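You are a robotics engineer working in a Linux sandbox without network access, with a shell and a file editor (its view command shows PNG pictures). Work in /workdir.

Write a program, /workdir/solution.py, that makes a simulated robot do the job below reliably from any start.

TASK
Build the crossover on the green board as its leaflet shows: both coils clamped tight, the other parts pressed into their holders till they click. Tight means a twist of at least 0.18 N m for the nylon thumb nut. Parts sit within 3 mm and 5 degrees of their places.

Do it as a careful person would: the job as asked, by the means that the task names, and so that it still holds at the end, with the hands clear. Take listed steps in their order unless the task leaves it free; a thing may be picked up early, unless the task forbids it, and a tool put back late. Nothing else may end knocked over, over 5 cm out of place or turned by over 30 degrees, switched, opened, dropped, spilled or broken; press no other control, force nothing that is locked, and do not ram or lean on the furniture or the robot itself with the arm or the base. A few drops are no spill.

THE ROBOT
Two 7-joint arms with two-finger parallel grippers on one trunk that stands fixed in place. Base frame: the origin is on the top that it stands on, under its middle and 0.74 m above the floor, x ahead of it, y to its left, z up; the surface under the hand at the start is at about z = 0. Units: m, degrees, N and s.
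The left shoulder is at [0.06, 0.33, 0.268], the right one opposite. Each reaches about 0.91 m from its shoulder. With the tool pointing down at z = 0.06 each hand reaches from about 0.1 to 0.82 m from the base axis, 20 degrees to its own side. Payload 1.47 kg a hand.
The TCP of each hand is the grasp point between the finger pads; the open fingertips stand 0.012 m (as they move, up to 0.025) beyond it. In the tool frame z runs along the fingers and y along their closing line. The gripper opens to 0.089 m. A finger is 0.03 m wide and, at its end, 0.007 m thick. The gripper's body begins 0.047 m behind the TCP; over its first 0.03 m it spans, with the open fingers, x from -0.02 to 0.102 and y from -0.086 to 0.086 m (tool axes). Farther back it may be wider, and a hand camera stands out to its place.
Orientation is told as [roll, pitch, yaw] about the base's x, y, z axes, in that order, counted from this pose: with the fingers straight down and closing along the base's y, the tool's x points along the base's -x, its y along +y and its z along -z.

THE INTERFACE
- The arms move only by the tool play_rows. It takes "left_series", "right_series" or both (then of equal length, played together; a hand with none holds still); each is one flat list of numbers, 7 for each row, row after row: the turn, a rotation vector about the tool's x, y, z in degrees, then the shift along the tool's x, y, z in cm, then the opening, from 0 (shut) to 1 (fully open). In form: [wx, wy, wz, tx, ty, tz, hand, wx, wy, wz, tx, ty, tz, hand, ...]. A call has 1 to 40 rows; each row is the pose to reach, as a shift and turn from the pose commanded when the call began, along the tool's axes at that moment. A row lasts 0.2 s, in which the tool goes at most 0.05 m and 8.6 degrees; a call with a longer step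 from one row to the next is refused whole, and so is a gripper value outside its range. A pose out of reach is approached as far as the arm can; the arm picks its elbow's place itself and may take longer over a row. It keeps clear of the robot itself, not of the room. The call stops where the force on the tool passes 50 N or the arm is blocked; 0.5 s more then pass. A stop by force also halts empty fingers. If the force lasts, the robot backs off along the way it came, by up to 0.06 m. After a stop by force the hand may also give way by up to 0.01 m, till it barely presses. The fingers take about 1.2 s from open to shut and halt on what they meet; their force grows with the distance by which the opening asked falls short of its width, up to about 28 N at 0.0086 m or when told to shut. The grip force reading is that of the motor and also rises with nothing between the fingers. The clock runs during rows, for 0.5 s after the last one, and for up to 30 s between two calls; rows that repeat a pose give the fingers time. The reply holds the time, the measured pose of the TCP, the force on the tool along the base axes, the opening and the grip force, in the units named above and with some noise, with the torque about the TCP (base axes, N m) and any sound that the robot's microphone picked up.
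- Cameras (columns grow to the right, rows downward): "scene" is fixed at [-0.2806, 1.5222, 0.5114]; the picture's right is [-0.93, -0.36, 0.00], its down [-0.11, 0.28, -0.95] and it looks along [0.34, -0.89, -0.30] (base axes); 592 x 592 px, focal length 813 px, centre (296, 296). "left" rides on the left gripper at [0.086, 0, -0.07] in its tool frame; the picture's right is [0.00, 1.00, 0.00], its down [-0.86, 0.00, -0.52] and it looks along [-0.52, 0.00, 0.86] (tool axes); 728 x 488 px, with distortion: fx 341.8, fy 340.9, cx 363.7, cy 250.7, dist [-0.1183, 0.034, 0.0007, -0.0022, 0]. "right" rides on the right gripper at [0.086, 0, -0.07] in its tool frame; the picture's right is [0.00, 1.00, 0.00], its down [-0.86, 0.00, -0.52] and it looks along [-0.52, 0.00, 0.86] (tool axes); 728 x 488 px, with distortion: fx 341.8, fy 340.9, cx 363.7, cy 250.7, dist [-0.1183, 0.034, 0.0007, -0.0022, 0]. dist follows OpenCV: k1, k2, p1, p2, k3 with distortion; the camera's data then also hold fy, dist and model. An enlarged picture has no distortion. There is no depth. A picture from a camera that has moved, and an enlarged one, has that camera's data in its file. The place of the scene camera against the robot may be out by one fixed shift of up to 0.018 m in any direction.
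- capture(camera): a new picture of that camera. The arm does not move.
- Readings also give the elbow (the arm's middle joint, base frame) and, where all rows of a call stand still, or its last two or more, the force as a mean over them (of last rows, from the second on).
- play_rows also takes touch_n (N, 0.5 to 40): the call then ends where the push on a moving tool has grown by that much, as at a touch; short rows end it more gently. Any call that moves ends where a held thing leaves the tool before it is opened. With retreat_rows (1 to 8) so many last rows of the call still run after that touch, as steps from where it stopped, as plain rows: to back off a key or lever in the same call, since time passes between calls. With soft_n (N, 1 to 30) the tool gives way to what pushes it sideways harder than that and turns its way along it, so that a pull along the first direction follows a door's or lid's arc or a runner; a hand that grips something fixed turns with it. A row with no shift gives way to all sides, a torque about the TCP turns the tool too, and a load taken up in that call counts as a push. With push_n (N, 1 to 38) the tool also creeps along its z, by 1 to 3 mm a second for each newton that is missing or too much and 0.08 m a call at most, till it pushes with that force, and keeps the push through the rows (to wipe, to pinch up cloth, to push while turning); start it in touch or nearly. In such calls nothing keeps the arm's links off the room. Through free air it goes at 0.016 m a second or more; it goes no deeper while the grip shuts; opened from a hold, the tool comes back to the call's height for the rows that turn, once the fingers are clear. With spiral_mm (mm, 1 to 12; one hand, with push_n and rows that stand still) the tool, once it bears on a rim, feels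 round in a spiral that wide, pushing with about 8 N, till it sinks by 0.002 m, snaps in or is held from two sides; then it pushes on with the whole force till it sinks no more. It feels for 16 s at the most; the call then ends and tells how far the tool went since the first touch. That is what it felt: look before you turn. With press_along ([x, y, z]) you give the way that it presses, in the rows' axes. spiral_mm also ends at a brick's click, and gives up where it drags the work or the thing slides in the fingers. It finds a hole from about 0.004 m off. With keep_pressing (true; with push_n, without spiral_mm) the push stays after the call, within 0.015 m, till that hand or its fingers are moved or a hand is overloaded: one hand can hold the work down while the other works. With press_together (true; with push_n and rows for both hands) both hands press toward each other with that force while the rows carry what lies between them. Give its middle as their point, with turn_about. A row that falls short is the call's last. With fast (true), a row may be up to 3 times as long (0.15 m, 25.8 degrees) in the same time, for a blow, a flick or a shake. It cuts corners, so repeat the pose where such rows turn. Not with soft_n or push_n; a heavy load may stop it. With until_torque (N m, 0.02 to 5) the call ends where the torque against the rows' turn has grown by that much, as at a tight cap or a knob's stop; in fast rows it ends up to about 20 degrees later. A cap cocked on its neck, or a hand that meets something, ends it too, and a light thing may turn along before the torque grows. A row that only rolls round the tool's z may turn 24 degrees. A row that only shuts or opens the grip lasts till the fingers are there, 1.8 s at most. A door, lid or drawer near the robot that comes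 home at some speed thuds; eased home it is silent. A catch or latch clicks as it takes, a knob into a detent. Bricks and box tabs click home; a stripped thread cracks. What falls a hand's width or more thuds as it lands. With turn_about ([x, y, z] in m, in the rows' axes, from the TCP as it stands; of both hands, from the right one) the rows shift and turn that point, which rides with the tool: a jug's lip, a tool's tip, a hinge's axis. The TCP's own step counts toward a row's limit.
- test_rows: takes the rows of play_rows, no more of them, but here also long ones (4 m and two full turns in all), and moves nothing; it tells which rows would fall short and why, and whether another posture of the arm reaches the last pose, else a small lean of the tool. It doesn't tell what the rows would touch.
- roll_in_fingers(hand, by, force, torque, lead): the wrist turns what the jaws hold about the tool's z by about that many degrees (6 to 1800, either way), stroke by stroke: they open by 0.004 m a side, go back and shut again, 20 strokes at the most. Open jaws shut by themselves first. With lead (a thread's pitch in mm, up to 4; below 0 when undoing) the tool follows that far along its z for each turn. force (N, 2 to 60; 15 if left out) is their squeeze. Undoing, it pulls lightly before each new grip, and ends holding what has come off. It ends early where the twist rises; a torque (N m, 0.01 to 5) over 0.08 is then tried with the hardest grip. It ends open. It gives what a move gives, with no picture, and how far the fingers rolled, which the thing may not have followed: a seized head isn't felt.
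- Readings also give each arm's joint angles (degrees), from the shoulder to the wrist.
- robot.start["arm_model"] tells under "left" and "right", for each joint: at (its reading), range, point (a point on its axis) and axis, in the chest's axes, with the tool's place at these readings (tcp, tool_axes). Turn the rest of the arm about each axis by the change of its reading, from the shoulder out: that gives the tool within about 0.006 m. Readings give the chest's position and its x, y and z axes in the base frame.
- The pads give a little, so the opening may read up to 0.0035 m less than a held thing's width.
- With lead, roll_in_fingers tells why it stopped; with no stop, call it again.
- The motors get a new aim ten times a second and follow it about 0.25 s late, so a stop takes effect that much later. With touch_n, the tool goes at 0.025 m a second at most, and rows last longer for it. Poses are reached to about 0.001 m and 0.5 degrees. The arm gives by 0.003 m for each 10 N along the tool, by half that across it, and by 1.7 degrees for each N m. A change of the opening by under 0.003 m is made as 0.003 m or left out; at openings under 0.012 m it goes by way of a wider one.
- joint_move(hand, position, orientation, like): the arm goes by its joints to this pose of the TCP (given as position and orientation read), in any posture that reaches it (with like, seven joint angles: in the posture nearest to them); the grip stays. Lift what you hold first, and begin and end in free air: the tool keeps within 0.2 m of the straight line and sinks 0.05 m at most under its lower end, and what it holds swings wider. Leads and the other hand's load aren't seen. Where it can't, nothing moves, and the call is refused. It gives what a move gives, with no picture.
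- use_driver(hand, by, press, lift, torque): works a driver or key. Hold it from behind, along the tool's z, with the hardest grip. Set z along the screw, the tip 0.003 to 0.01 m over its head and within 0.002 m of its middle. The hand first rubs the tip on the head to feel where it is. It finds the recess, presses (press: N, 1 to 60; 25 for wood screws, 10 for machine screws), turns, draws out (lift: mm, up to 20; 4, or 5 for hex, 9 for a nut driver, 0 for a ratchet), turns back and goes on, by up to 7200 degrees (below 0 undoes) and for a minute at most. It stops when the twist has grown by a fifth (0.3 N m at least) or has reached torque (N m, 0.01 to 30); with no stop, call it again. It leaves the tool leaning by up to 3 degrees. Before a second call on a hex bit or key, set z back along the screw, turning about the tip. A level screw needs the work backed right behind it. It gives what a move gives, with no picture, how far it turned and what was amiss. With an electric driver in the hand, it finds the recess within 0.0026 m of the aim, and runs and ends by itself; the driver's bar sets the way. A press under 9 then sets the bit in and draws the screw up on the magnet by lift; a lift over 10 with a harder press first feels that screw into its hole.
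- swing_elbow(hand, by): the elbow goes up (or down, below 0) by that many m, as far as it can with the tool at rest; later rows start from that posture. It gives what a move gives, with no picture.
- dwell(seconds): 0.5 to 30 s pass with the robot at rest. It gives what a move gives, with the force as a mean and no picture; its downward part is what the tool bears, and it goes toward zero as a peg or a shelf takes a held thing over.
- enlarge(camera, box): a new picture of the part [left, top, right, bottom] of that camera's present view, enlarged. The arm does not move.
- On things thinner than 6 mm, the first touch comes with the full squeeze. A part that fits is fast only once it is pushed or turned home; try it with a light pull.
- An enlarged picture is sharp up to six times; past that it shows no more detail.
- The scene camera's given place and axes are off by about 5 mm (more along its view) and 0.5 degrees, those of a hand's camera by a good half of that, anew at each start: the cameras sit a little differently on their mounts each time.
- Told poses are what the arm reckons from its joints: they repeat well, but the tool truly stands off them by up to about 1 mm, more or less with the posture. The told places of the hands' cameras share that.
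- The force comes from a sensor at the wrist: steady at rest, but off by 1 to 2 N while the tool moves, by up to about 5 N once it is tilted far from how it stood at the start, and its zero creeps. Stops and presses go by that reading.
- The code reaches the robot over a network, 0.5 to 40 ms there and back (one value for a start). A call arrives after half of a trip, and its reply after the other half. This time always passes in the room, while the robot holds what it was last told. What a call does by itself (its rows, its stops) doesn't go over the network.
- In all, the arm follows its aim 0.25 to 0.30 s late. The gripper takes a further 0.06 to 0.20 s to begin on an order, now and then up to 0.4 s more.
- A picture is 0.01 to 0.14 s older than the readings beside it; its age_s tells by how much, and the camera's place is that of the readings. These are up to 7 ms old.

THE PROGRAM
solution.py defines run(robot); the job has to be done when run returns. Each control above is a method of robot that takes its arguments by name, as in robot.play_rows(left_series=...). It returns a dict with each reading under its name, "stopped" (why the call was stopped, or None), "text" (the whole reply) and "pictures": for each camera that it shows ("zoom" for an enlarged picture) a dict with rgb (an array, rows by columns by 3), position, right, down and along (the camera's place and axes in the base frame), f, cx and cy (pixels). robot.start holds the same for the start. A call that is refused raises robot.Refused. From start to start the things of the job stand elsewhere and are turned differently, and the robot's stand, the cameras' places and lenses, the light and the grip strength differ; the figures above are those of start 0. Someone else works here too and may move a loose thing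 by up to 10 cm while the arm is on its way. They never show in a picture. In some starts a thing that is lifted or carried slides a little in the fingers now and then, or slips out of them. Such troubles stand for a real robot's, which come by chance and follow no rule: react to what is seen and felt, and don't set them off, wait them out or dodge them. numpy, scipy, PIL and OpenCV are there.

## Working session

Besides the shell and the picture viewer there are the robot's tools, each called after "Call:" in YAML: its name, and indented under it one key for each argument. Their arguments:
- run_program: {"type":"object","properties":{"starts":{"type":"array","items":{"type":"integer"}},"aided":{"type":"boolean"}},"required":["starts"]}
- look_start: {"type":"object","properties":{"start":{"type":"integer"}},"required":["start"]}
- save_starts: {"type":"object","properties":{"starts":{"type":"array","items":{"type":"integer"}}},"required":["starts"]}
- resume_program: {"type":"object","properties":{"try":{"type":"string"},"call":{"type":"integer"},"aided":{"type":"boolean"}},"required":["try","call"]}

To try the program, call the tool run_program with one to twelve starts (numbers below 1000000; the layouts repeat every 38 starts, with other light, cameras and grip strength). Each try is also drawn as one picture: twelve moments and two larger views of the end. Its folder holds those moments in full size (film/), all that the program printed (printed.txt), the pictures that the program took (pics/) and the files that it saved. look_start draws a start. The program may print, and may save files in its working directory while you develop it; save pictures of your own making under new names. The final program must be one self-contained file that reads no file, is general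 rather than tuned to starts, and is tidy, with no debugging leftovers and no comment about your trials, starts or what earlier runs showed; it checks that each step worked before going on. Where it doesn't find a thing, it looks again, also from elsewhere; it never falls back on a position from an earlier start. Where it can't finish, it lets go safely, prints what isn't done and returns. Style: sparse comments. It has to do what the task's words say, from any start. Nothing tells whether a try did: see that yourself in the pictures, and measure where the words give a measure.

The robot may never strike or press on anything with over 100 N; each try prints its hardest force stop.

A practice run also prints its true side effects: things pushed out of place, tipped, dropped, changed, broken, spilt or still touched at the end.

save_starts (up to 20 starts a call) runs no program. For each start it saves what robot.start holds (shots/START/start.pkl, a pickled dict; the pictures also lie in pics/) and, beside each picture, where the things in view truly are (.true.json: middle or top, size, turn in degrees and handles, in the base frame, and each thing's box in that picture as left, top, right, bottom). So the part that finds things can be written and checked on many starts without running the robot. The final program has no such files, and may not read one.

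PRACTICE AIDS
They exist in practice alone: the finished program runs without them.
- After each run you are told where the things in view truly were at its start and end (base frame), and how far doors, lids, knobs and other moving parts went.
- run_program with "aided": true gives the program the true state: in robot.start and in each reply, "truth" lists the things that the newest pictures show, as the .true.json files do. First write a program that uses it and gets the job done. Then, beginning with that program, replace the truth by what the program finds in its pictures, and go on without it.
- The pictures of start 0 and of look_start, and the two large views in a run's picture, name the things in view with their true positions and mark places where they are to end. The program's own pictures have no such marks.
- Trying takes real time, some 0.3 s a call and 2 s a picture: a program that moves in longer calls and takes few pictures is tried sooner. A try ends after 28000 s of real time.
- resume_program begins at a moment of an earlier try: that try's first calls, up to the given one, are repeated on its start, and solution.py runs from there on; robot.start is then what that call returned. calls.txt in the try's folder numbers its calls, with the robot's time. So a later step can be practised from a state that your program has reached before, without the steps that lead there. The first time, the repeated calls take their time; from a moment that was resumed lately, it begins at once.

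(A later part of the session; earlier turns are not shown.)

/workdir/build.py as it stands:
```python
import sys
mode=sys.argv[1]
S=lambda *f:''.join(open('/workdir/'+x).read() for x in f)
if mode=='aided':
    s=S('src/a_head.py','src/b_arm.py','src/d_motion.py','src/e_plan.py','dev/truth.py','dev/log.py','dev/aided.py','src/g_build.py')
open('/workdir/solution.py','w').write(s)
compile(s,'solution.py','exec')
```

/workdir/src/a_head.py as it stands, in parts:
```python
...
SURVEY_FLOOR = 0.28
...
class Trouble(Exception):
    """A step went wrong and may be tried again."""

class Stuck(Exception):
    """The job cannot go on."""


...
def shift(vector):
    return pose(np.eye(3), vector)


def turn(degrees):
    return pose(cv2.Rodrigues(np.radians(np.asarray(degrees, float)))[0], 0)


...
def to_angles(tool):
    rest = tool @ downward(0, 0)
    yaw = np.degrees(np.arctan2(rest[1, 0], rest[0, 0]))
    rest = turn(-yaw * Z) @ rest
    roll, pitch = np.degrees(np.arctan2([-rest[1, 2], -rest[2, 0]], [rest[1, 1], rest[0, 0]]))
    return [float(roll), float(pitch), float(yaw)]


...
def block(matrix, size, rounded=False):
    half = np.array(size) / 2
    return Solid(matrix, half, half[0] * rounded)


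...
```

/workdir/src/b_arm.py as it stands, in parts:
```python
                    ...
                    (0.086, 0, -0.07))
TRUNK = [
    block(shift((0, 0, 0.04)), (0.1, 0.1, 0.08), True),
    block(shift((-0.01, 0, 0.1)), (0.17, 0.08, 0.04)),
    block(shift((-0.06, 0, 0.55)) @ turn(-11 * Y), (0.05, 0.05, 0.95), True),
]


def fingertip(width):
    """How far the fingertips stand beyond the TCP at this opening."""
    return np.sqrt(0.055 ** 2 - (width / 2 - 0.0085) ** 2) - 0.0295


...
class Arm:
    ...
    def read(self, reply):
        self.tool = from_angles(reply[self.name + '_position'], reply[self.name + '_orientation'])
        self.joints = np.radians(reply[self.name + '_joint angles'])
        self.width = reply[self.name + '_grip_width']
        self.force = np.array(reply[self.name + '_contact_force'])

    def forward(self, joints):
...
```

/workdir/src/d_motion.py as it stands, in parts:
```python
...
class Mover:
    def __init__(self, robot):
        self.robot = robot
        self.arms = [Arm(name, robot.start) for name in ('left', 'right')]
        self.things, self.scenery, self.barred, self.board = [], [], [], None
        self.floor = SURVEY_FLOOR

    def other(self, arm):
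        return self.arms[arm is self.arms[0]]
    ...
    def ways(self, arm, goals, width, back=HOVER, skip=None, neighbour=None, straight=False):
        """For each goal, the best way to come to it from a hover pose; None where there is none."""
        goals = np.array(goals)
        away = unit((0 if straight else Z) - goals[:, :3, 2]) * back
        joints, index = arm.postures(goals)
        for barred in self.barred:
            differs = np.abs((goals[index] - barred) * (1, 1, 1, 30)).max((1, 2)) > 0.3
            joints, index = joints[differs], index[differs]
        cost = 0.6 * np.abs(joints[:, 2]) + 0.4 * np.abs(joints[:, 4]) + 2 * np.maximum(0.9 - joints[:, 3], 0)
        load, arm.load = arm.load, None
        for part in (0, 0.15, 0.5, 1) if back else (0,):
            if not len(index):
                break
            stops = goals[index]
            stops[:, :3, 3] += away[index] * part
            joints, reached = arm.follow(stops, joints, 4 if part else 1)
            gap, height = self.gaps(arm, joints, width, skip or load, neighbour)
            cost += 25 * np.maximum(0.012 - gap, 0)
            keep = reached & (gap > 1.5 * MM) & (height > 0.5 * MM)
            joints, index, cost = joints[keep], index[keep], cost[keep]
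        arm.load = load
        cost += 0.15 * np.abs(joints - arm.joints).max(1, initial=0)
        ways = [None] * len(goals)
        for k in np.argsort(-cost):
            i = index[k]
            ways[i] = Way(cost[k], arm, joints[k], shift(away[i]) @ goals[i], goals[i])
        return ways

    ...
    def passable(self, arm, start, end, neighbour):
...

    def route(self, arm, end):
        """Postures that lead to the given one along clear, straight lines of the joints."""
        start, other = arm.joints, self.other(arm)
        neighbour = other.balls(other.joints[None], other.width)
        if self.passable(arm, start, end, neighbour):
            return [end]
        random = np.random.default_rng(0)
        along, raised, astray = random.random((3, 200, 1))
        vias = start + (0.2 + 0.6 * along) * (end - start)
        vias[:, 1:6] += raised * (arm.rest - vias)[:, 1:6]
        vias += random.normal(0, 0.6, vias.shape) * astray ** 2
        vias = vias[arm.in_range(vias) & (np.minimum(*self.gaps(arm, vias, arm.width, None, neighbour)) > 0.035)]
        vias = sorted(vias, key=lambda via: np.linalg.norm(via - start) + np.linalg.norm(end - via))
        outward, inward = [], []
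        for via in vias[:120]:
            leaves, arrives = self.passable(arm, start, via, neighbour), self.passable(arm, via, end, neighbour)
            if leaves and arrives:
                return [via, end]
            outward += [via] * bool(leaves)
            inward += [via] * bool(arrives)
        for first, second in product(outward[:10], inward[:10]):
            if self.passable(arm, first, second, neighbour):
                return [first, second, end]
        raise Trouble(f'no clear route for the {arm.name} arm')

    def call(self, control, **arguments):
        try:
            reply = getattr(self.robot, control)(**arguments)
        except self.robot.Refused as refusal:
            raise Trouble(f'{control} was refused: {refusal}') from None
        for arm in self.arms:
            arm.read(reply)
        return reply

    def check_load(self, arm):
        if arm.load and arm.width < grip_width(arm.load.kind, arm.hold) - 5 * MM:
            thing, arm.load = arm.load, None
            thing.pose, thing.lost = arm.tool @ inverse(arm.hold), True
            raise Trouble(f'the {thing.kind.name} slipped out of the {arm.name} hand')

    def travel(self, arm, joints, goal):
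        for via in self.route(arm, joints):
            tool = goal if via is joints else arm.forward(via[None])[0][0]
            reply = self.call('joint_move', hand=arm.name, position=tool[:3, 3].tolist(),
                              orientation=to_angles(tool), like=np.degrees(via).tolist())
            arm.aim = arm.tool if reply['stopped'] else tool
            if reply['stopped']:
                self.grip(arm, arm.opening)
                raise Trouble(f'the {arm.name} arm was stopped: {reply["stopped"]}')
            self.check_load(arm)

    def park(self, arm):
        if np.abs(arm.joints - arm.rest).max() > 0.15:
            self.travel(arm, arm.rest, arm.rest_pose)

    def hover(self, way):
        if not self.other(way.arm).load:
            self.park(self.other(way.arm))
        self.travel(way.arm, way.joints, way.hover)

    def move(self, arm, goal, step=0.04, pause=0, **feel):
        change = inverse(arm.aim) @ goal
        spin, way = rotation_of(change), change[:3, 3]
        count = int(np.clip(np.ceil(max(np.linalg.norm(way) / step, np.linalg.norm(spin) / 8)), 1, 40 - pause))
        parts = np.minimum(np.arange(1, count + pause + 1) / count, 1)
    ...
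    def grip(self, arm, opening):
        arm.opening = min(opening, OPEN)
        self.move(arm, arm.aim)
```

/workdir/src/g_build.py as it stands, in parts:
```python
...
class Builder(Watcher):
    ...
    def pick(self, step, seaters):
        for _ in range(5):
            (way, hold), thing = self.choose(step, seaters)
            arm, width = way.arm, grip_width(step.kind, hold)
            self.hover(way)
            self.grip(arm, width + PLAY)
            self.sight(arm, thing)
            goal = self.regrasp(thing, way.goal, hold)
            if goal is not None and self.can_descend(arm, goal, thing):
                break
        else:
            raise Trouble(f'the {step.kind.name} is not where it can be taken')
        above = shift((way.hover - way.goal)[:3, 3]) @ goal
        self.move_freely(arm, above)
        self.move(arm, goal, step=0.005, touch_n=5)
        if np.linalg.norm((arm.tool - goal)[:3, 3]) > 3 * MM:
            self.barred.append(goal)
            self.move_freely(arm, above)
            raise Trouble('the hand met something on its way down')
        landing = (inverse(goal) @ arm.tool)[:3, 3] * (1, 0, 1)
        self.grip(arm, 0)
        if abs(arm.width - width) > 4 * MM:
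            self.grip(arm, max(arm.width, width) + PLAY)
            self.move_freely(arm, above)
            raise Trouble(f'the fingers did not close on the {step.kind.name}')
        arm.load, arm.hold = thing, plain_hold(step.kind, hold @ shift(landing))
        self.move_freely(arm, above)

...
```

View /workdir/view/a.jpg

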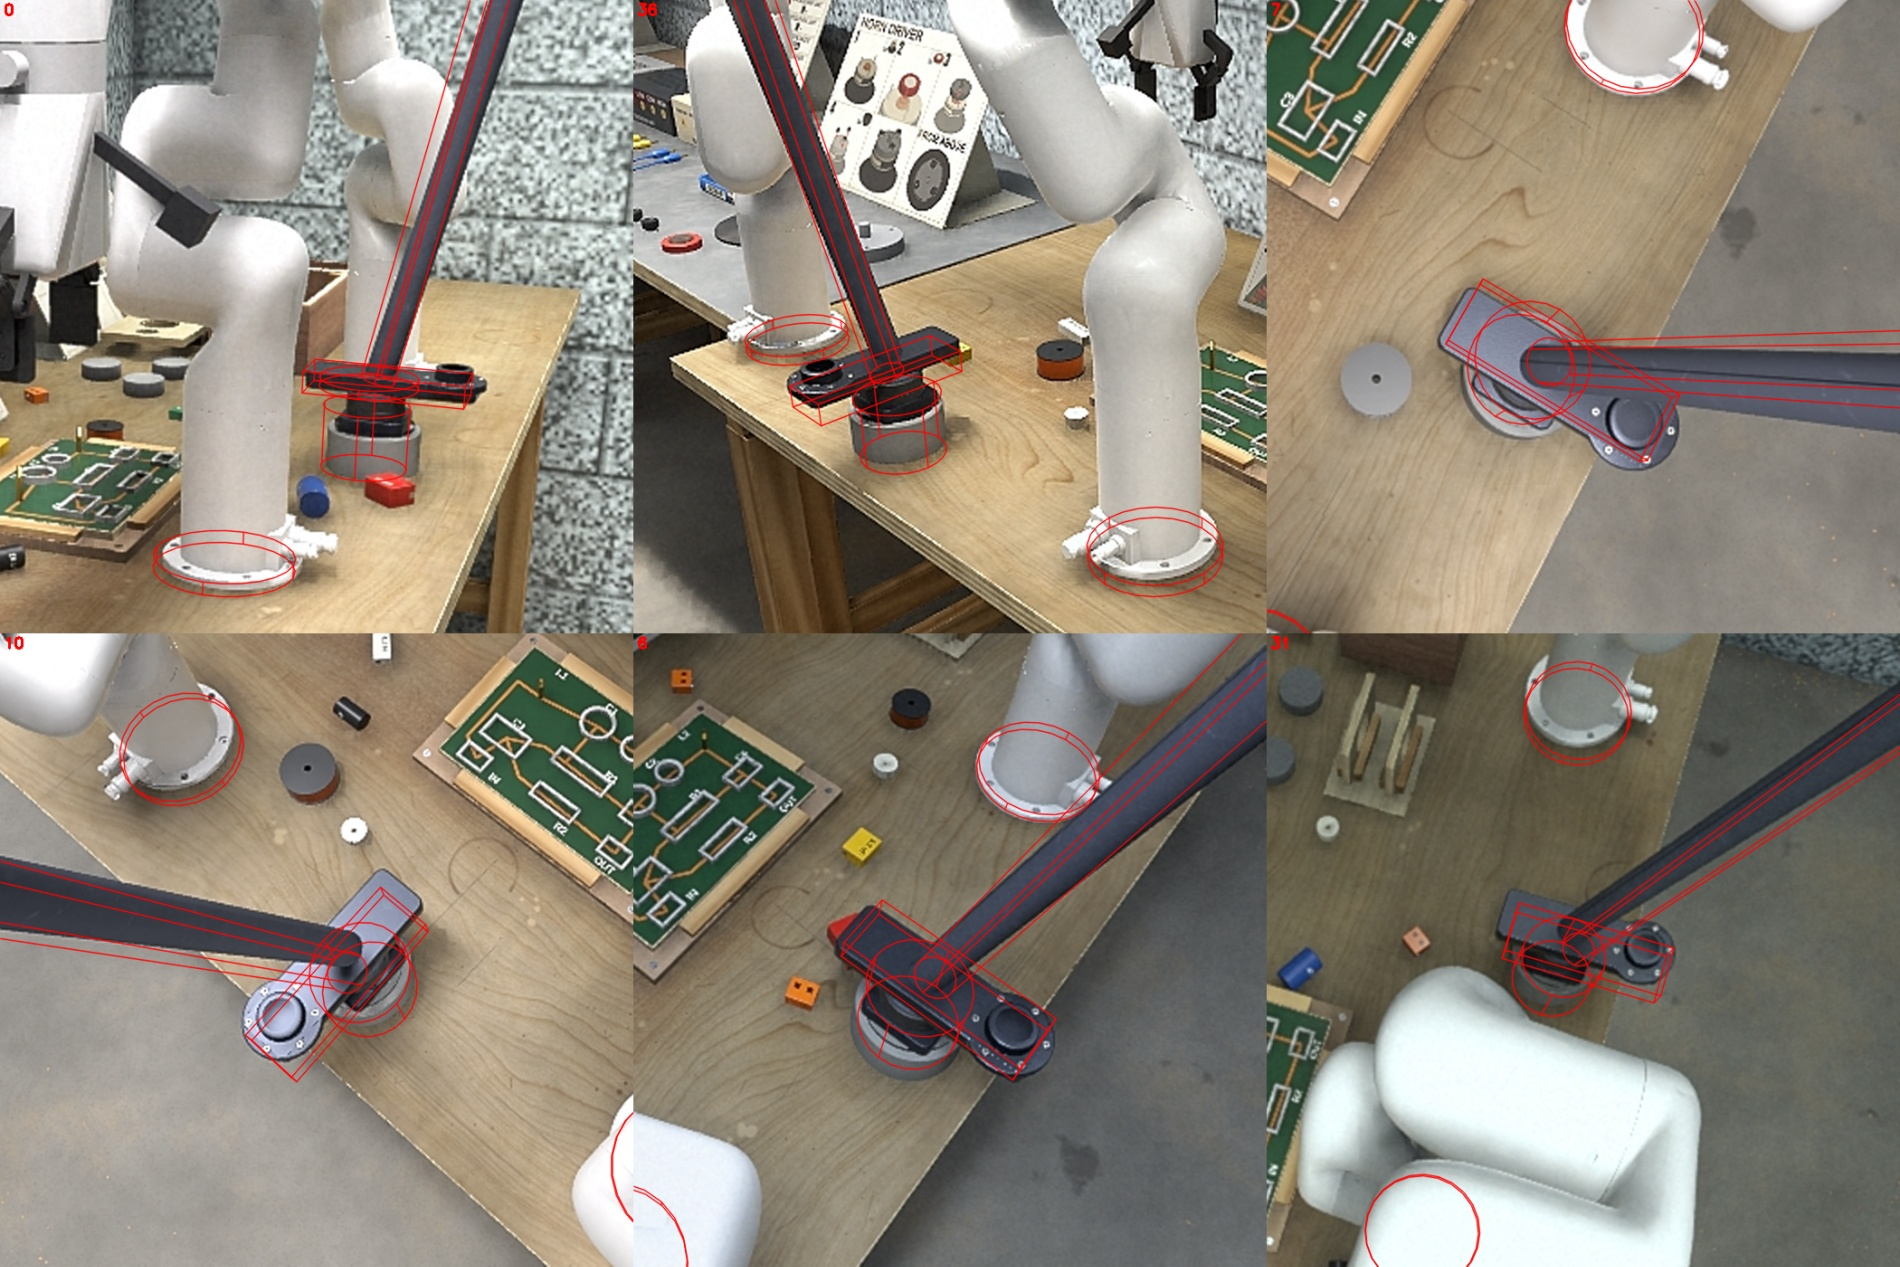

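```bash
cd /workdir && python3 - <<'E'
p='src/b_arm.py';s=open(p).read()
i=s.index('TRUNK = [');j=s.index(']\n\n\ndef fingertip')
s=s[:i]+'''TRUNK = [
    block(shift((0, 0, 0.025)), (0.102, 0.102, 0.05), True),
    block(shift((0, 0, 0.07)), (0.08, 0.08, 0.04), True),
    block(shift((-0.024, 0, 0.098)), (0.195, 0.058, 0.026)),
    block(shift((-0.01, 0, 0.1)) @ turn(-13 * Y) @ shift(0.4 * Z), (0.044, 0.044, 0.8), True),
'''+s[j:]
open(p,'w').write(s)
p='src/d_motion.py';s=open(p).read()
s=s.replace('''        self.floor = SURVEY_FLOOR
''','''        self.floor = SURVEY_FLOOR
        self.random = np.random.default_rng(0)
''')
s=s.replace('''    def route(self, arm, end):''','''    def route(self, arm, end, detour=False):''')
s=s.replace('''        if self.passable(arm, start, end, neighbour):
            return [end]
        random = np.random.default_rng(0)
        along, raised, astray = random.random((3, 200, 1))''','''        if not detour and self.passable(arm, start, end, neighbour):
            return [end]
        along, raised, astray = self.random.random((3, 200, 1))''')
s=s.replace("vias += random.normal","vias += self.random.normal")
i=s.index('    def travel(');j=s.index('    def park(')
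s=s[:i]+'''    def travel(self, arm, joints, goal):
        for attempt in range(3):
            try:
                for via in self.route(arm, joints, detour=attempt > 0):
                    self.swing(arm, via, goal if via is joints else arm.forward(via[None])[0][0])
                return
            except NoWay:
                if attempt == 2:
                    raise

    def swing(self, arm, joints, tool):
        reply = self.call('joint_move', hand=arm.name, position=tool[:3, 3].tolist(),
                          orientation=to_angles(tool), like=np.degrees(joints).tolist())
        arm.aim = arm.tool if reply['stopped'] else tool
        if reply['stopped']:
            self.grip(arm, arm.opening)
            raise Trouble(f'the {arm.name} arm was stopped: {reply["stopped"]}')
        self.check_load(arm)

'''+s[j:]
s=s.replace('''        self.travel(way.arm, way.joints, way.hover)
''','''        try:
            self.travel(way.arm, way.joints, way.hover)
        except NoWay:
            self.barred.append((way.arm, way.goal))
            raise
''')
s=s.replace('''        for barred in self.barred:
            differs''','''        for barred in [goal for owner, goal in self.barred if owner is arm]:
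            differs''')
s=s.replace("raise Trouble(f'no clear route","raise NoWay(f'no clear route").replace("raise Trouble(f'{control} was refused","raise NoWay(f'{control} was refused")
open(p,'w').write(s)
p='src/a_head.py';s=open(p).read()
s=s.replace('''class Stuck(Exception):''','''class NoWay(Trouble):
    """An arm cannot get where it was sent."""


class Stuck(Exception):''')
open(p,'w').write(s)
p='src/g_build.py';s=open(p).read()
s=s.replace("self.barred.append(goal)","self.barred.append((arm, goal))")
open(p,'w').write(s)
E
python3 build.py aided && OMP_NUM_THREADS=1 python3 dev/offline.py 1
```

```text
1 11s L1:ls+ L2:ls L1:ls L2:r+s R1:lxs R2:l+x+s IN:lxs OUT:r+F~0+lx+s C3:l+x+s C4:rxs C1:lx+s C2:rx+s
```

Call:
run_program:
  starts: [1]
  aided: true

```text
start 1: the program crashed; ended at 887 s after 437 calls; force stops 0; side effects: xo in is still touched; picture: runs/014_start1/film.png
truly, at the start (base frame, m): large coil middle [0.412, 0.196, 0.014], turned 63.0 degrees; small coil middle [0.344, -0.303, 0.01], turned 62.0 degrees; nylon thumb nut middle [0.331, -0.232, 0.008], turned 147.0 degrees; nylon thumb nut middle [0.226, 0.364, 0.008], turned -178.0 degrees; ceramic resistor middle [0.429, 0.269, 0.007], turned -169.0 degrees; ceramic resistor middle [0.4, -0.224, 0.006], turned 98.0 degrees; terminal plug middle [0.081, -0.203, 0.007], turned -161.0 degrees; terminal plug middle [0.282, 0.272, 0.007], turned 172.0 degrees; film capacitor middle [0.478, -0.236, 0.011], turned 93.0 degrees; film capacitor middle [0.137, -0.124, 0.008], turned -15.0 degrees; round capacitor middle [0.215, -0.24, 0.015], turned -35.0 degrees; round capacitor middle [0.193, 0.223, 0.011], turned 7.0 degrees; crossover board middle [0.3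, -0.03, 0.035], turned -90.0 degrees; crossover leaflet middle [0.601, 0.062, 0.133], turned -98.0 degrees; felt pad middle [0.385, -0.44, 0.01], turned 90.0 degrees
truly, at the end (base frame, m): large coil middle [0.335, 0.05, 0.035], turned 10.0 degrees; small coil middle [0.342, -0.117, 0.031], turned 30.0 degrees; nylon thumb nut middle [0.335, 0.05, 0.057], turned 128.0 degrees; nylon thumb nut middle [0.342, -0.118, 0.049], turned 101.0 degrees; terminal plug middle [0.246, 0.169, 0.296], turned 169.0 degrees; terminal plug middle [0.236, 0.058, 0.032], turned 90.0 degrees; film capacitor middle [0.478, -0.236, 0.011], turned 93.0 degrees; round capacitor middle [0.215, -0.24, 0.015], turned -35.0 degrees; round capacitor middle [0.193, 0.223, 0.011], turned 7.0 degrees; crossover board middle [0.3, -0.03, 0.035], turned -90.0 degrees; crossover leaflet middle [0.601, 0.062, 0.133], turned -98.0 degrees; driver cover middle [0.29, 0.725, 0.022], turned -90.0 degrees; diaphragm middle [0.155, 0.73, 0.009], turned 90.0 degrees
g moved
OUT: joint_move was refused: it found no way there; nothing moved
OUT: joint_move was refused: it found no way there; nothing moved
OUT: joint_move was refused: it found no way there; nothing moved
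OUT: joint_move was refused: it found no way there; nothing moved
OUT: joint_move was refused: it found no way there; nothing moved
OUT: joint_move was refused: it found no way there; nothing moved
OUT: joint_move was refused: it found no way there; nothing moved
OUT: joint_move was refused: it found no way there; nothing moved
OUT: joint_move was refused: it found no way there; nothing moved
OUT: joint_move was refused: it found no way there; nothing moved
OUT: joint_move was refused: it found no way there; nothing moved
OUT: joint_move was refused: it found no way there; nothing moved
OUT: joint_move was refused: it found no way there; nothing moved
OUT: joint_move was refused: it found no way there; nothing moved
OUT: joint_move was refused: it found no way there; nothing moved
OUT: joint_move was refused: it found no way there; nothing moved
OUT: joint_move was refused: it found no way there; nothing moved
OUT: joint_move was refused: it found no way there; nothing moved
Stopped: the plug could not be brought to OUT. Not done: plug at OUT, red capacitor at C3, yellow capacitor at C4, blue capacitor at C1, black capacitor at C2
Traceback (most recent call last):
  File "solution.py", line 1017, in run
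    builder.park(arm)
    ~~~~~~~~~~~~^^^^^
  File "solution.py", line 459, in park
    self.travel(arm, arm.rest, arm.rest_pose)
    ~~~~~~~~~~~^^^^^^^^^^^^^^^^^^^^^^^^^^^^^^
  File "solution.py", line 442, in travel
    self.swing(arm, via, goal if via is joints else arm.forward(via[None])[0][0])
    ~~~~~~~~~~^^^^^^^^^^^^^^^^^^^^^^^^^^^^^^^^^^^^^^^^^^^^^^^^^^^^^^^^^^^^^^^^^^^
  File "solution.py", line 449, in swing
    reply = self.call('joint_move', hand=arm.name, position=tool[:3, 3].tolist(),
  File "solution.py", line 732, in logged_call
    r = _call(self, control, **k)
  File "solution.py", line 427, in call
    raise NoWay(f'{control} was refused: {refusal}') from None
<run_path>.NoWay: joint_move was refused: it found no way there; nothing moved
```

```bash
cd /workdir && grep -v "pic " runs/014_start1/log.txt | sed 's/: the force on the tool changed.*/ T/' | awk '$1>285 || $1=="inhand"' | cut -c1-230 | head -150; head -12 runs/014_start1/printed.txt
```

```text
   MOVED [412. 196.  14.] {'name': 'large coil', 'centre': [0.343, 0.236, 0.014], 'size': [0.058, 0.058, 0.028], 'yaw': 62.0, 'tilt': 0, 'foot_top_z': [0.0, 0.028]}
   inhand large coil [-0.5 -0.1  0.3] tilt 0 exp 0 
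   inhand small coil [-0.1 -1.1  0.5] tilt 0 exp 0 
   inhand thumb nut [-0.1 -0.9 -0.1] tilt 0 exp 0 
 301.6 roll_ l {'by': 720} [335.   50.3  78. ] F [ 0.   0.3 -0.1] w39.2 g0  fingers rolled: 258.0 | strokes: 4 | stopped: the twist at the wrist rose to the torque asked for
 302.8 play_ l  [334.6  51.  162.3] F [ 0.2  0.2 -0.2] w39.2 g0  
 306.3 joint l  [240.6 540.1 400.3] F [ 0.3  0.3 -0.1] w39.2 g0 [-50, -36, 0, 121, 0, 96, -60] 
 308.2 joint r  [ 557.7 -235.   372.2] F [ 0.5  0.  -0.2] w88.8 g0 [-1, 8, 18, 85, -11, 90, -105] 
 311.1 joint r  [226.8 363.8 112.4] F [ 0.3 -0.2  0. ] w88.8 g0 [68, 66, 26, 36, -24, 81, -158] 
 313.5 play_ r  [226.  363.8 112.6] F [0.4 0.  0.1] w40.0 g0  
 314.3 play_ r  [226.  363.7 112.4] F [ 0.4 -0.1  0. ] w40.0 g0  
 319.2 play_ r {'touch_n': 5} [226.2 364.1  40.4] F [ 0.3  0.1 -0.1] w40.0 g0  right hand out of reach, approached as far as the arm can: row 16 (row 16: the arm would meet the other arm; short by 0.004 m and 0.0 degrees)
 320.4 play_ r  [225.8 364.2 125.8] F [0.4 0.1 0.2] w40.0 g0  
 322.9 joint r  [490.2 283.9 280.3] F [ 0.5 -0.1  0.3] w40.0 g0 [56, 54, 33, 53, -90, 86, -173] 
 325.5 joint r  [225.4 364.  111.7] F [ 0.3  0.  -0.1] w40.0 g0 [67, 66, 29, 37, -27, 81, -78] 
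 326.3 play_ r  [225.9 363.9 111.9] F [0.5 0.  0.1] w40.0 g0  
 327.1 play_ r  [225.9 363.9 111.9] F [0.4 0.  0. ] w40.0 g0  
 329.1 play_ r {'touch_n': 5} [205.8 362.1 102.7] F [0.7 1.1 0.2] w40.0 g0  the left upper arm leant on something, up to 28 N | stopped in row 2 (left hand): the arm was blocked (hand on the other arm); the commanded pose is now t
 330.0 play_ r  [226.9 366.7 114. ] F [0.8 0.  0.1] w40.0 g0  
 331.8 joint r  [226.2 364.4 112.9] F [ 0.5 -0.1  0. ] w40.0 g0 [69, 67, 25, 34, -23, 82, -59] 
 332.5 play_ r  [226.1 364.1 112.4] F [ 0.5  0.1 -0.2] w40.0 g0  
 333.4 play_ r  [226.1 364.1 112.5] F [ 0.4 -0.1 -0.1] w40.0 g0  
 335.4 play_ r {'touch_n': 5} [191.5 360.3  91.3] F [ 0.5  0.  -0.1] w40.0 g0  the right wrist leant on something, up to 15 N | stopped in row 2 (right hand): the arm was blocked (hand on the other arm); the commanded pose is now 
 336.5 play_ r  [226.4 364.6 112. ] F [ 0.4 -0.1 -0.4] w40.0 g0  
 338.4 joint r  [226.3 364.1 112.3] F [ 0.5  0.2 -0.1] w40.0 g0 [68, 66, 26, 36, -24, 81, -19] 
 339.2 play_ r  [225.9 364.2 112.3] F [0.4 0.2 0. ] w40.0 g0  
 340.1 play_ r  [226.  364.2 112.4] F [0.6 0.1 0. ] w40.0 g0  
 344.8 play_ r {'touch_n': 5} [226.4 363.5  41.1] F [0.4 0.  0.1] w40.0 g0  right hand out of reach, approached as far as the arm can: row 16 (row 16: the arm would meet the other arm; short by 0.005 m and 0.0 degrees)
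 346.0 play_ r  [226.6 363.5 126.7] F [ 0.2  0.3 -0.1] w40.0 g0  
 348.9 joint r  [352.3 312.1 154.3] F [ 0.4 -0.1  0.1] w40.0 g0 [57, 66, 44, 35, -53, 91, 20] 
 350.3 joint r  [225.  364.4 111.9] F [0.3 0.  0.1] w40.0 g0 [69, 67, 26, 35, -24, 82, 41] 
 351.9 play_ r  [226.2 364.5 112. ] F [0.3 0.  0. ] w40.0 g0  
 352.7 play_ r  [226.1 364.5 111.7] F [ 0.3 -0.2  0. ] w40.0 g0  
 357.5 play_ r {'touch_n': 5} [226.  363.5  40.8] F [0.2 0.1 0. ] w40.0 g0  right hand out of reach, approached as far as the arm can: row 16 (row 16: the arm would meet the other arm; short by 0.004 m and 0.0 degrees)
 358.6 play_ r  [226.  363.8 125.8] F [ 0.4 -0.1  0. ] w40.0 g0  
 361.0 joint r  [227.5 357.4 216.8] F [ 0.2  0.2 -0.2] w40.0 g0 [62, 59, 39, 37, -29, 86, 65] 
 362.2 joint r  [226.2 363.4 112.1] F [ 0.3 -0.3  0. ] w40.0 g0 [68, 66, 24, 37, -22, 80, 81] 
 363.0 play_ r  [226.1 363.4 112.2] F [0.3 0.  0.1] w40.0 g0  
 363.9 play_ r  [226.1 363.4 112.2] F [0.3 0.  0.1] w40.0 g0  
 368.6 play_ r {'touch_n': 5} [226.1 363.7  41.8] F [0.2 0.  0.1] w40.0 g0  right hand out of reach, approached as far as the arm can: row 16 (row 16: the arm would meet the other arm; short by 0.005 m and 0.0 degrees)
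 369.8 play_ r  [226.4 363.8 126.6] F [0.4 0.1 0. ] w40.0 g0  
 371.7 joint r  [246.5 389.  213.5] F [ 0.6  0.4 -0.2] w40.0 g0 [64, 68, 63, 26, -63, 88, 100] 
 373.2 joint r  [226.3 364.3 112.5] F [ 0.3 -0.1  0. ] w40.0 g0 [68, 66, 24, 36, -22, 80, 121] 
 374.0 play_ r  [226.2 364.2 112.1] F [ 0.3 -0.1  0.3] w40.0 g0  
 374.8 play_ r  [226.3 364.3 112.2] F [ 0.4 -0.1  0.2] w40.0 g0  
 379.6 play_ r {'touch_n': 5} [226.1 363.8  41.9] F [0.4 0.  0.1] w40.0 g0  right hand out of reach, approached as far as the arm can: row 16 (row 16: the arm would meet the other arm; short by 0.005 m and 0.0 degrees)
 380.7 play_ r  [226.3 363.1 126. ] F [ 0.9  0.4 -0.2] w40.0 g0  
 382.8 joint r  [357.2 250.2 113.4] F [ 0.2 -0.5  0.1] w40.0 g0 [47, 73, 52, 29, -36, 101, 132] 
 384.3 joint r  [225.8 363.9 112.5] F [0.1 0.4 0.2] w40.0 g0 [69, 67, 25, 35, -23, 82, 101] 
 385.0 play_ r  [226.  363.8 112.3] F [0.3 0.2 0.1] w40.0 g0  
 385.9 play_ r  [226.  363.9 112.4] F [0.3 0.2 0. ] w40.0 g0  
 390.7 play_ r {'touch_n': 5} [225.8 363.7  41.7] F [0.3 0.  0.2] w40.0 g0  right hand out of reach, approached as far as the arm can: row 16 (row 16: the arm would meet the other arm; short by 0.005 m and 0.0 degrees)
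 391.8 play_ r  [226.4 363.4 126.6] F [0.7 0.  0. ] w40.0 g0  
 393.9 joint r  [271.8 346.5 248.5] F [ 0.1  0.3 -0.3] w40.0 g0 [54, 59, 51, 37, -37, 88, 128] 
 395.4 joint r  [226.1 363.6 111.8] F [0.5 0.2 0.1] w40.0 g0 [69, 66, 24, 35, -22, 81, 161] 
 396.1 play_ r  [226.  363.7 112.1] F [0.2 0.2 0.2] w40.0 g0  
 397.0 play_ r  [226.  363.7 112.1] F [0.2 0.1 0.2] w40.0 g0  
 401.7 play_ r {'touch_n': 5} [226.3 364.1  40.9] F [ 0.2 -0.1  0. ] w40.0 g0  right hand out of reach, approached as far as the arm can: row 16 (row 16: the arm would meet the other arm; short by 0.005 m and 0.0 degrees)
 402.9 play_ r  [225.7 363.7 126.9] F [ 0.4  0.  -0.2] w40.0 g0  
 405.2 joint r  [443.6 247.  364.2] F [ 0.5 -0.3  0. ] w40.0 g0 [56, 56, 46, 17, -58, 101, 134] 
 408.6 joint r  [226.3 364.1 111.6] F [0.3 0.  0.1] w40.0 g0 [69, 67, 25, 35, -23, 82, 1] 
 409.3 play_ r  [226.4 364.2 112.3] F [ 0.2 -0.1  0.2] w40.0 g0  
 410.2 play_ r  [226.4 364.1 112.2] F [ 0.3 -0.1  0.1] w40.0 g0  
 415.0 play_ r {'touch_n': 5} [225.8 363.8  41. ] F [0.  0.  0.1] w40.0 g0  right hand out of reach, approached as far as the arm can: row 16 (row 16: the arm would meet the other arm; short by 0.004 m and 0.0 degrees)
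 416.1 play_ r  [225.5 363.8 126. ] F [ 0.8 -0.4  0.6] w40.0 g0  
 419.2 joint r  [270.1 406.3 144. ] F [-0.3  0.2 -0.2] w40.0 g0 [67, 69, 40, 32, -51, 75, -83] 
 420.3 joint r  [313.2 350.7  96.2] F [-0.1 -0.1  0. ] w40.0 g0 [64, 67, 27, 39, -36, 77, -96] 
 421.3 joint r  [356.6 321.  188.7] F [ 1.4 -0.2  0.3] w40.0 g0 [63, 58, 20, 39, -30, 83, -96] 
 422.8 joint r  [306.1 341.1 159.9] F [ 0.7 -0.6 -0.5] w40.0 g0 [64, 60, 23, 39, -28, 82, -105] 
 423.9 joint r  [296.  304.  100.8] F [ 0.5 -0.7 -0.2] w40.0 g0 [58, 63, 27, 44, -22, 84, -108] 
 429.0 joint r  [ 550.6 -207.3  345.1] F [0.3 0.  0.1] w40.0 g0 [8, 11, 12, 83, -11, 92, -86] 
 431.7 joint r  [ 240.3 -539.7  399.9] F [-0.1  0.   0.2] w40.0 g0 [-50, -36, 0, 121, 0, 96, -60] 
 435.3 joint l  [237.  370.7 114. ] F [ 0.   0.3 -0.3] w39.2 g0 [-14, -39, -3, 168, 2, 65, -167] 
 436.1 play_ l  [237.1 370.7 114. ] F [-0.1  0.4 -0.3] w39.2 g0  
 436.9 play_ l  [237.1 370.7 114. ] F [ 0.   0.4 -0.3] w39.2 g0  
 440.9 play_ l {'touch_n': 5} [228.4 365.3  29.9] F [ 0.2  0.  -0.4] w39.2 g0  
 442.3 play_ l  [227.5 365.2  29.9] F [ 0.3  0.  -0.2] w26.0 g28  
 443.4 play_ l  [236.7 370.3 114.2] F [ 0.1  0.3 -0.1] w26.0 g28  
 446.5 joint l  [ 363.  -130.7  152.4] F [ 0.2  0.  -0.2] w26.0 g28 [52, 31, 2, 86, 5, 77, -157] 
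   inhand thumb nut [-0.6 -0.4 -0.7] tilt 0 exp 0 
 447.8 play_ l  [ 344.  -119.2   92. ] F [ 0.2  0.  -0.3] w26.0 g28  
 450.2 play_ l {'touch_n': 4} [ 344.2 -118.8   76.9] F [-0.1  0.4  0.3] w26.0 g28  stopped in row 10 (left hand) T
 502.8 roll_ l {'by': 1800} [ 351.3 -119.9   88.1] F [ 0.1 -0.5  0.7] w0.0 g23  fingers rolled: 439.0 | strokes: 4 | stopped: the grip shut on nothing
 504.8 roll_ l {'by': 720} [ 351.3 -119.9   88.1] F [0.3 0.  0.5] w0.0 g23  fingers rolled: 0.0 | strokes: 0 | stopped: the jaws are shut, and hold nothing
 506.9 roll_ l {'by': 720} [ 351.3 -119.9   88.1] F [0.4 0.  0.4] w0.0 g23  fingers rolled: 0.0 | strokes: 0 | stopped: the jaws are shut, and hold nothing
 508.9 roll_ l {'by': 720} [ 351.3 -119.9   88.1] F [0.5 0.  0.5] w0.0 g22  fingers rolled: 0.0 | strokes: 0 | stopped: the jaws are shut, and hold nothing
 513.5 play_ l  [ 344.2 -119.9  155.9] F [ 0.5  0.3 -0.2] w0.0 g23  
 518.8 joint l  [237.3 370.3 114.4] F [ 0.3 -0.1 -0.2] w0.0 g23 [-14, -39, -3, 168, 2, 65, -167] 
 520.4 play_ l  [237.4 370.2 114.4] F [ 0.4  0.1 -0.2] w40.0 g0  
   MOVED [226. 364.   8.] {'name': 'nylon thumb nut', 'centre': [0.342, -0.118, 0.054], 'size': [0.026, 0.026, 0.016], 'yaw': 54.0, 'tilt': 0, 'foot_top_z': [0.046, 0.062]}
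 523.8 joint l  [ 342.7 -117.2  158.1] F [ 0.4  0.3 -0.3] w40.0 g0 [55, 15, 3, 110, -1, 55, -168] 
 525.3 play_ l  [ 341.8 -118.4  158.1] F [ 0.4  0.1 -0.3] w40.0 g0  
 526.2 play_ l  [ 341.9 -118.3  158. ] F [ 0.3  0.2 -0.1] w40.0 g0  
 530.4 play_ l {'touch_n': 5} [ 342.1 -118.4   73.1] F [0.3 0.2 0. ] w40.0 g0  
 531.7 play_ l  [ 342.5 -117.8   72.8] F [ 1.5  1.7 -0.1] w25.5 g28  
 533.7 play_ l  [ 342.7 -118.8  159. ] F [ 0.   1.1 -5.8] w25.5 g28  
 535.2 joint l  [ 343.2 -119.   153.9] F [ 1.1 -0.3 -3.7] w25.5 g28 [52, 16, 6, 109, -2, 56, -171] 
   inhand thumb nut [ 1.  -0.3  0.8] tilt 20 exp 0 
 536.2 play_ l  [ 342.4 -119.2   90.1] F [ 1.  -0.5 -3.9] w25.5 g28  
 538.3 play_ l {'touch_n': 4} [ 342.3 -119.2   81.4] F [ 0.9 -0.4 -3.7] w25.2 g28  stopped in row 8 (left hand) T
 550.2 play_ l {'push_n': 9, 'spiral_mm': 4} [ 343.  -118.8   73.6] F [-0.1 -0.6 -4.1] w25.2 g28  the left tool went since the first touch: [0.0004, 0.0006, -0.0073] | stopped in row 3 (left hand): it sank and bears again, or is h
 612.0 roll_ l {'by': 1800} [ 341.7 -117.7   70.1] F [ 0.2  0.2 -0.3] w38.1 g0  fingers rolled: 890.0 | strokes: 6
 662.3 roll_ l {'by': 720} [ 342.7 -117.8   67.6] F [-0.1  0.1 -0.4] w38.1 g0  fingers rolled: 720.0 | strokes: 5
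 686.4 roll_ l {'by': 720} [ 342.6 -117.8   66.8] F [ 0.1 -0.1 -0.2] w38.1 g0  fingers rolled: 134.0 | strokes: 3 | stopped: the twist at the wrist rose to the torque asked for
 687.6 play_ l  [ 342.7 -117.5  153.2] F [ 0.1 -0.2 -0.6] w38.1 g0  
 690.2 joint l  [430.1 260.9 107.7] F [ 0.   0.  -0.4] w38.1 g0 [5, -6, 6, 146, 1, 40, -69] 
 692.4 play_ l  [430.  261.9 107.6] F [-0.1 -0.1 -0.4] w73.9 g0  
 693.2 play_ l  [430.  261.9 107.7] F [-0.1 -0.2 -0.3] w73.9 g0  
 697.2 play_ l {'touch_n': 5} [430.5 262.2  23.1] F [ 0.1 -0.1 -0.2] w73.9 g0  
 699.1 play_ l  [430.2 262.4  23. ] F [ 0.   0.  -0.1] w59.9 g28  
 700.3 play_ l  [429.8 262.6 107.6] F [-0.2 -0.1 -0.4] w59.9 g28  
 704.2 joint l  [291.3  11.  203.3] F [-0.3  0.2 -0.9] w59.9 g27 [16, 21, 1, 128, 66, 104, 29] 
 705.3 play_ r  [ 240.3 -539.6  399.8] F [0.  0.2 0. ] w28.0 g0  
 709.2 joint r  [279.8  -0.1 274.7] F [0.4 0.  0.1] w28.0 g0 [58, -15, -1, 125, 0, 70, 102] 
   inhand white resistor [-0.1 -0.  -0.1] tilt 0 exp 0 
 710.1 play_ r  [280.2   0.2 274.8] F [0.3 0.1 0.1] w28.0 g0  
 712.2 play_ r {'touch_n': 4} [280.   -0.1 234.7] F [0.3 0.  0.1] w28.0 g0  
 713.6 play_ r  [280.1  -0.1 234.6] F [1.  0.6 0.2] w14.0 g28  
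 714.8 play_ l  [291.3  11.1 203. ] F [-0.3  0.1 -0.6] w73.9 g0  
 715.7 play_ l  [333.7  53.7 202.9] F [-0.1 -0.1 -0.6] w73.9 g0  
 718.6 joint l  [239.7 539.8 400.1] F [ 0.1 -0.1 -0.3] w73.9 g0 [-50, -36, 0, 120, 0, 96, -60] 
 722.1 joint r  [291.8 -37.8 140.5] F [ 0.3  0.1 -0.2] w14.0 g28 [54, -11, -3, 144, 0, 47, -38] 
   inhand white resistor [-0.2 -0.7 -0.3] tilt 0 exp 0 
 723.2 play_ r  [292.  -37.9  73.5] F [ 0.7  0.  -0.1] w14.0 g28  
 725.9 play_ r {'touch_n': 4} [292.6 -37.7  56.8] F [0.2 0.2 0.9] w14.0 g28  stopped in row 11 (right hand) T
 727.7 play_ r {'push_n': 10} [293.2 -37.   56.4] F [-1.6 -2.  11.3] w14.0 g28  
 729.4 play_ r {'push_n': 20} [293.4 -36.8  56.2] F [-4.  -5.  19.2] w14.0 g28  
 731.2 play_ r {'push_n': 30} [292.8 -37.2  55.4] F [ -6.8 -10.7  30.3] w14.0 g28  heard: snap
 733.2 play_ r  [292.6 -37.9  55.4] F [ 0.2  0.1 -0.1] w22.1 g0  
 734.4 play_ r  [292.1 -37.9 128.5] F [ 0.2 -0.1  0.2] w22.1 g0  
 737.5 joint r  [ 239.4 -539.7  400.6] F [ 0.3  0.  -0.3] w22.1 g0 [-50, -36, 0, 121, 0, 96, -60] 
 740.6 joint l  [546.  154.9 300.5] F [ 0.1 -0.3 -0.3] w73.9 g0 [18, 7, 2, 96, 0, 77, -94] 
 742.1 joint l  [ 392.7 -224.4  109.8] F [ 0.  -0.3 -0.4] w73.9 g0 [57, 41, 2, 77, -2, 61, -112] 
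 744.0 play_ l  [ 392.8 -225.2  109.6] F [ 0.2 -0.3 -0.3] w59.9 g0  
 744.9 play_ l  [ 392.9 -225.3  109.9] F [ 0.3 -0.3 -0.4] w59.9 g0  
 748.9 play_ l {'touch_n': 5} [ 393.2 -225.6   25.1] F [ 0.3 -0.4 -0.4] w59.9 g0  
 750.8 play_ l  [ 392.8 -225.2   24.8] F [ 0.2 -0.4 -0.1] w45.9 g28  
 752.1 play_ l  [ 393.3 -224.8  109.9] F [ 0.1 -0.3 -0.6] w45.9 g28  
 754.3 joint l  [389.2 -90.9 145.5] F [ 0.  -0.3 -0.6] w45.9 g27 [43, 28, 4, 92, 14, 75, -73] 
 757.5 joint l  [293.1  13.9 202.9] F [-0.1  0.  -1. ] w45.9 g27 [18, 21, -1, 127, 66, 105, 28] 
 758.8 play_ r  [ 240.2 -539.7  400.3] F [ 0.4 -0.1  0. ] w26.0 g0  
 762.7 joint r  [280.    0.1 274. ] F [0.4 0.  0. ] w26.0 g0 [57, -16, 0, 125, 0, 70, 102] 
   inhand green resistor [-1.3  0.6  1.3] tilt 1 exp 0 
 763.5 play_ r  [279.1  -0.3 275.5] F [ 0.4 -0.1  0. ] w26.0 g0  
 765.7 play_ r {'touch_n': 4} [278.8  -0.3 236. ] F [0.4 0.3 0.1] w26.0 g0  
 767.1 play_ r  [278.6  -0.5 236.1] F [ 0.2 -0.1  0.2] w12.0 g27  
 768.2 play_ l  [293.2  13.8 202.7] F [ 0.  -0.1 -0.8] w59.9 g0  
 769.2 play_ l  [335.4  55.7 203.1] F [-0.2 -0.2 -0.5] w59.9 g0  
 772.0 joint l  [239.6 540.  400.3] F [-0.1  0.  -0.1] w59.9 g0 [-50, -37, 0, 121, 0, 96, -60] 
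 775.4 joint r  [248.3 -38.  140.5] F [ 0.3  0.  -0.1] w12.0 g28 [56, -16, 1, 149, 0, 47, -33] 
L1: the fingers did not close on the large coil
L2: the right hand fell short: None
L2: the hand met something on its way down
L2: the hand met something on its way down
L2: the right hand fell short: None
L2: the right hand fell short: None
L2: the right hand fell short: None
L2: the right hand fell short: None
L2: the right hand fell short: None
L2: the right hand fell short: None
L2: the right hand fell short: None
L2: joint_move was refused: it found no way there; nothing moved
```

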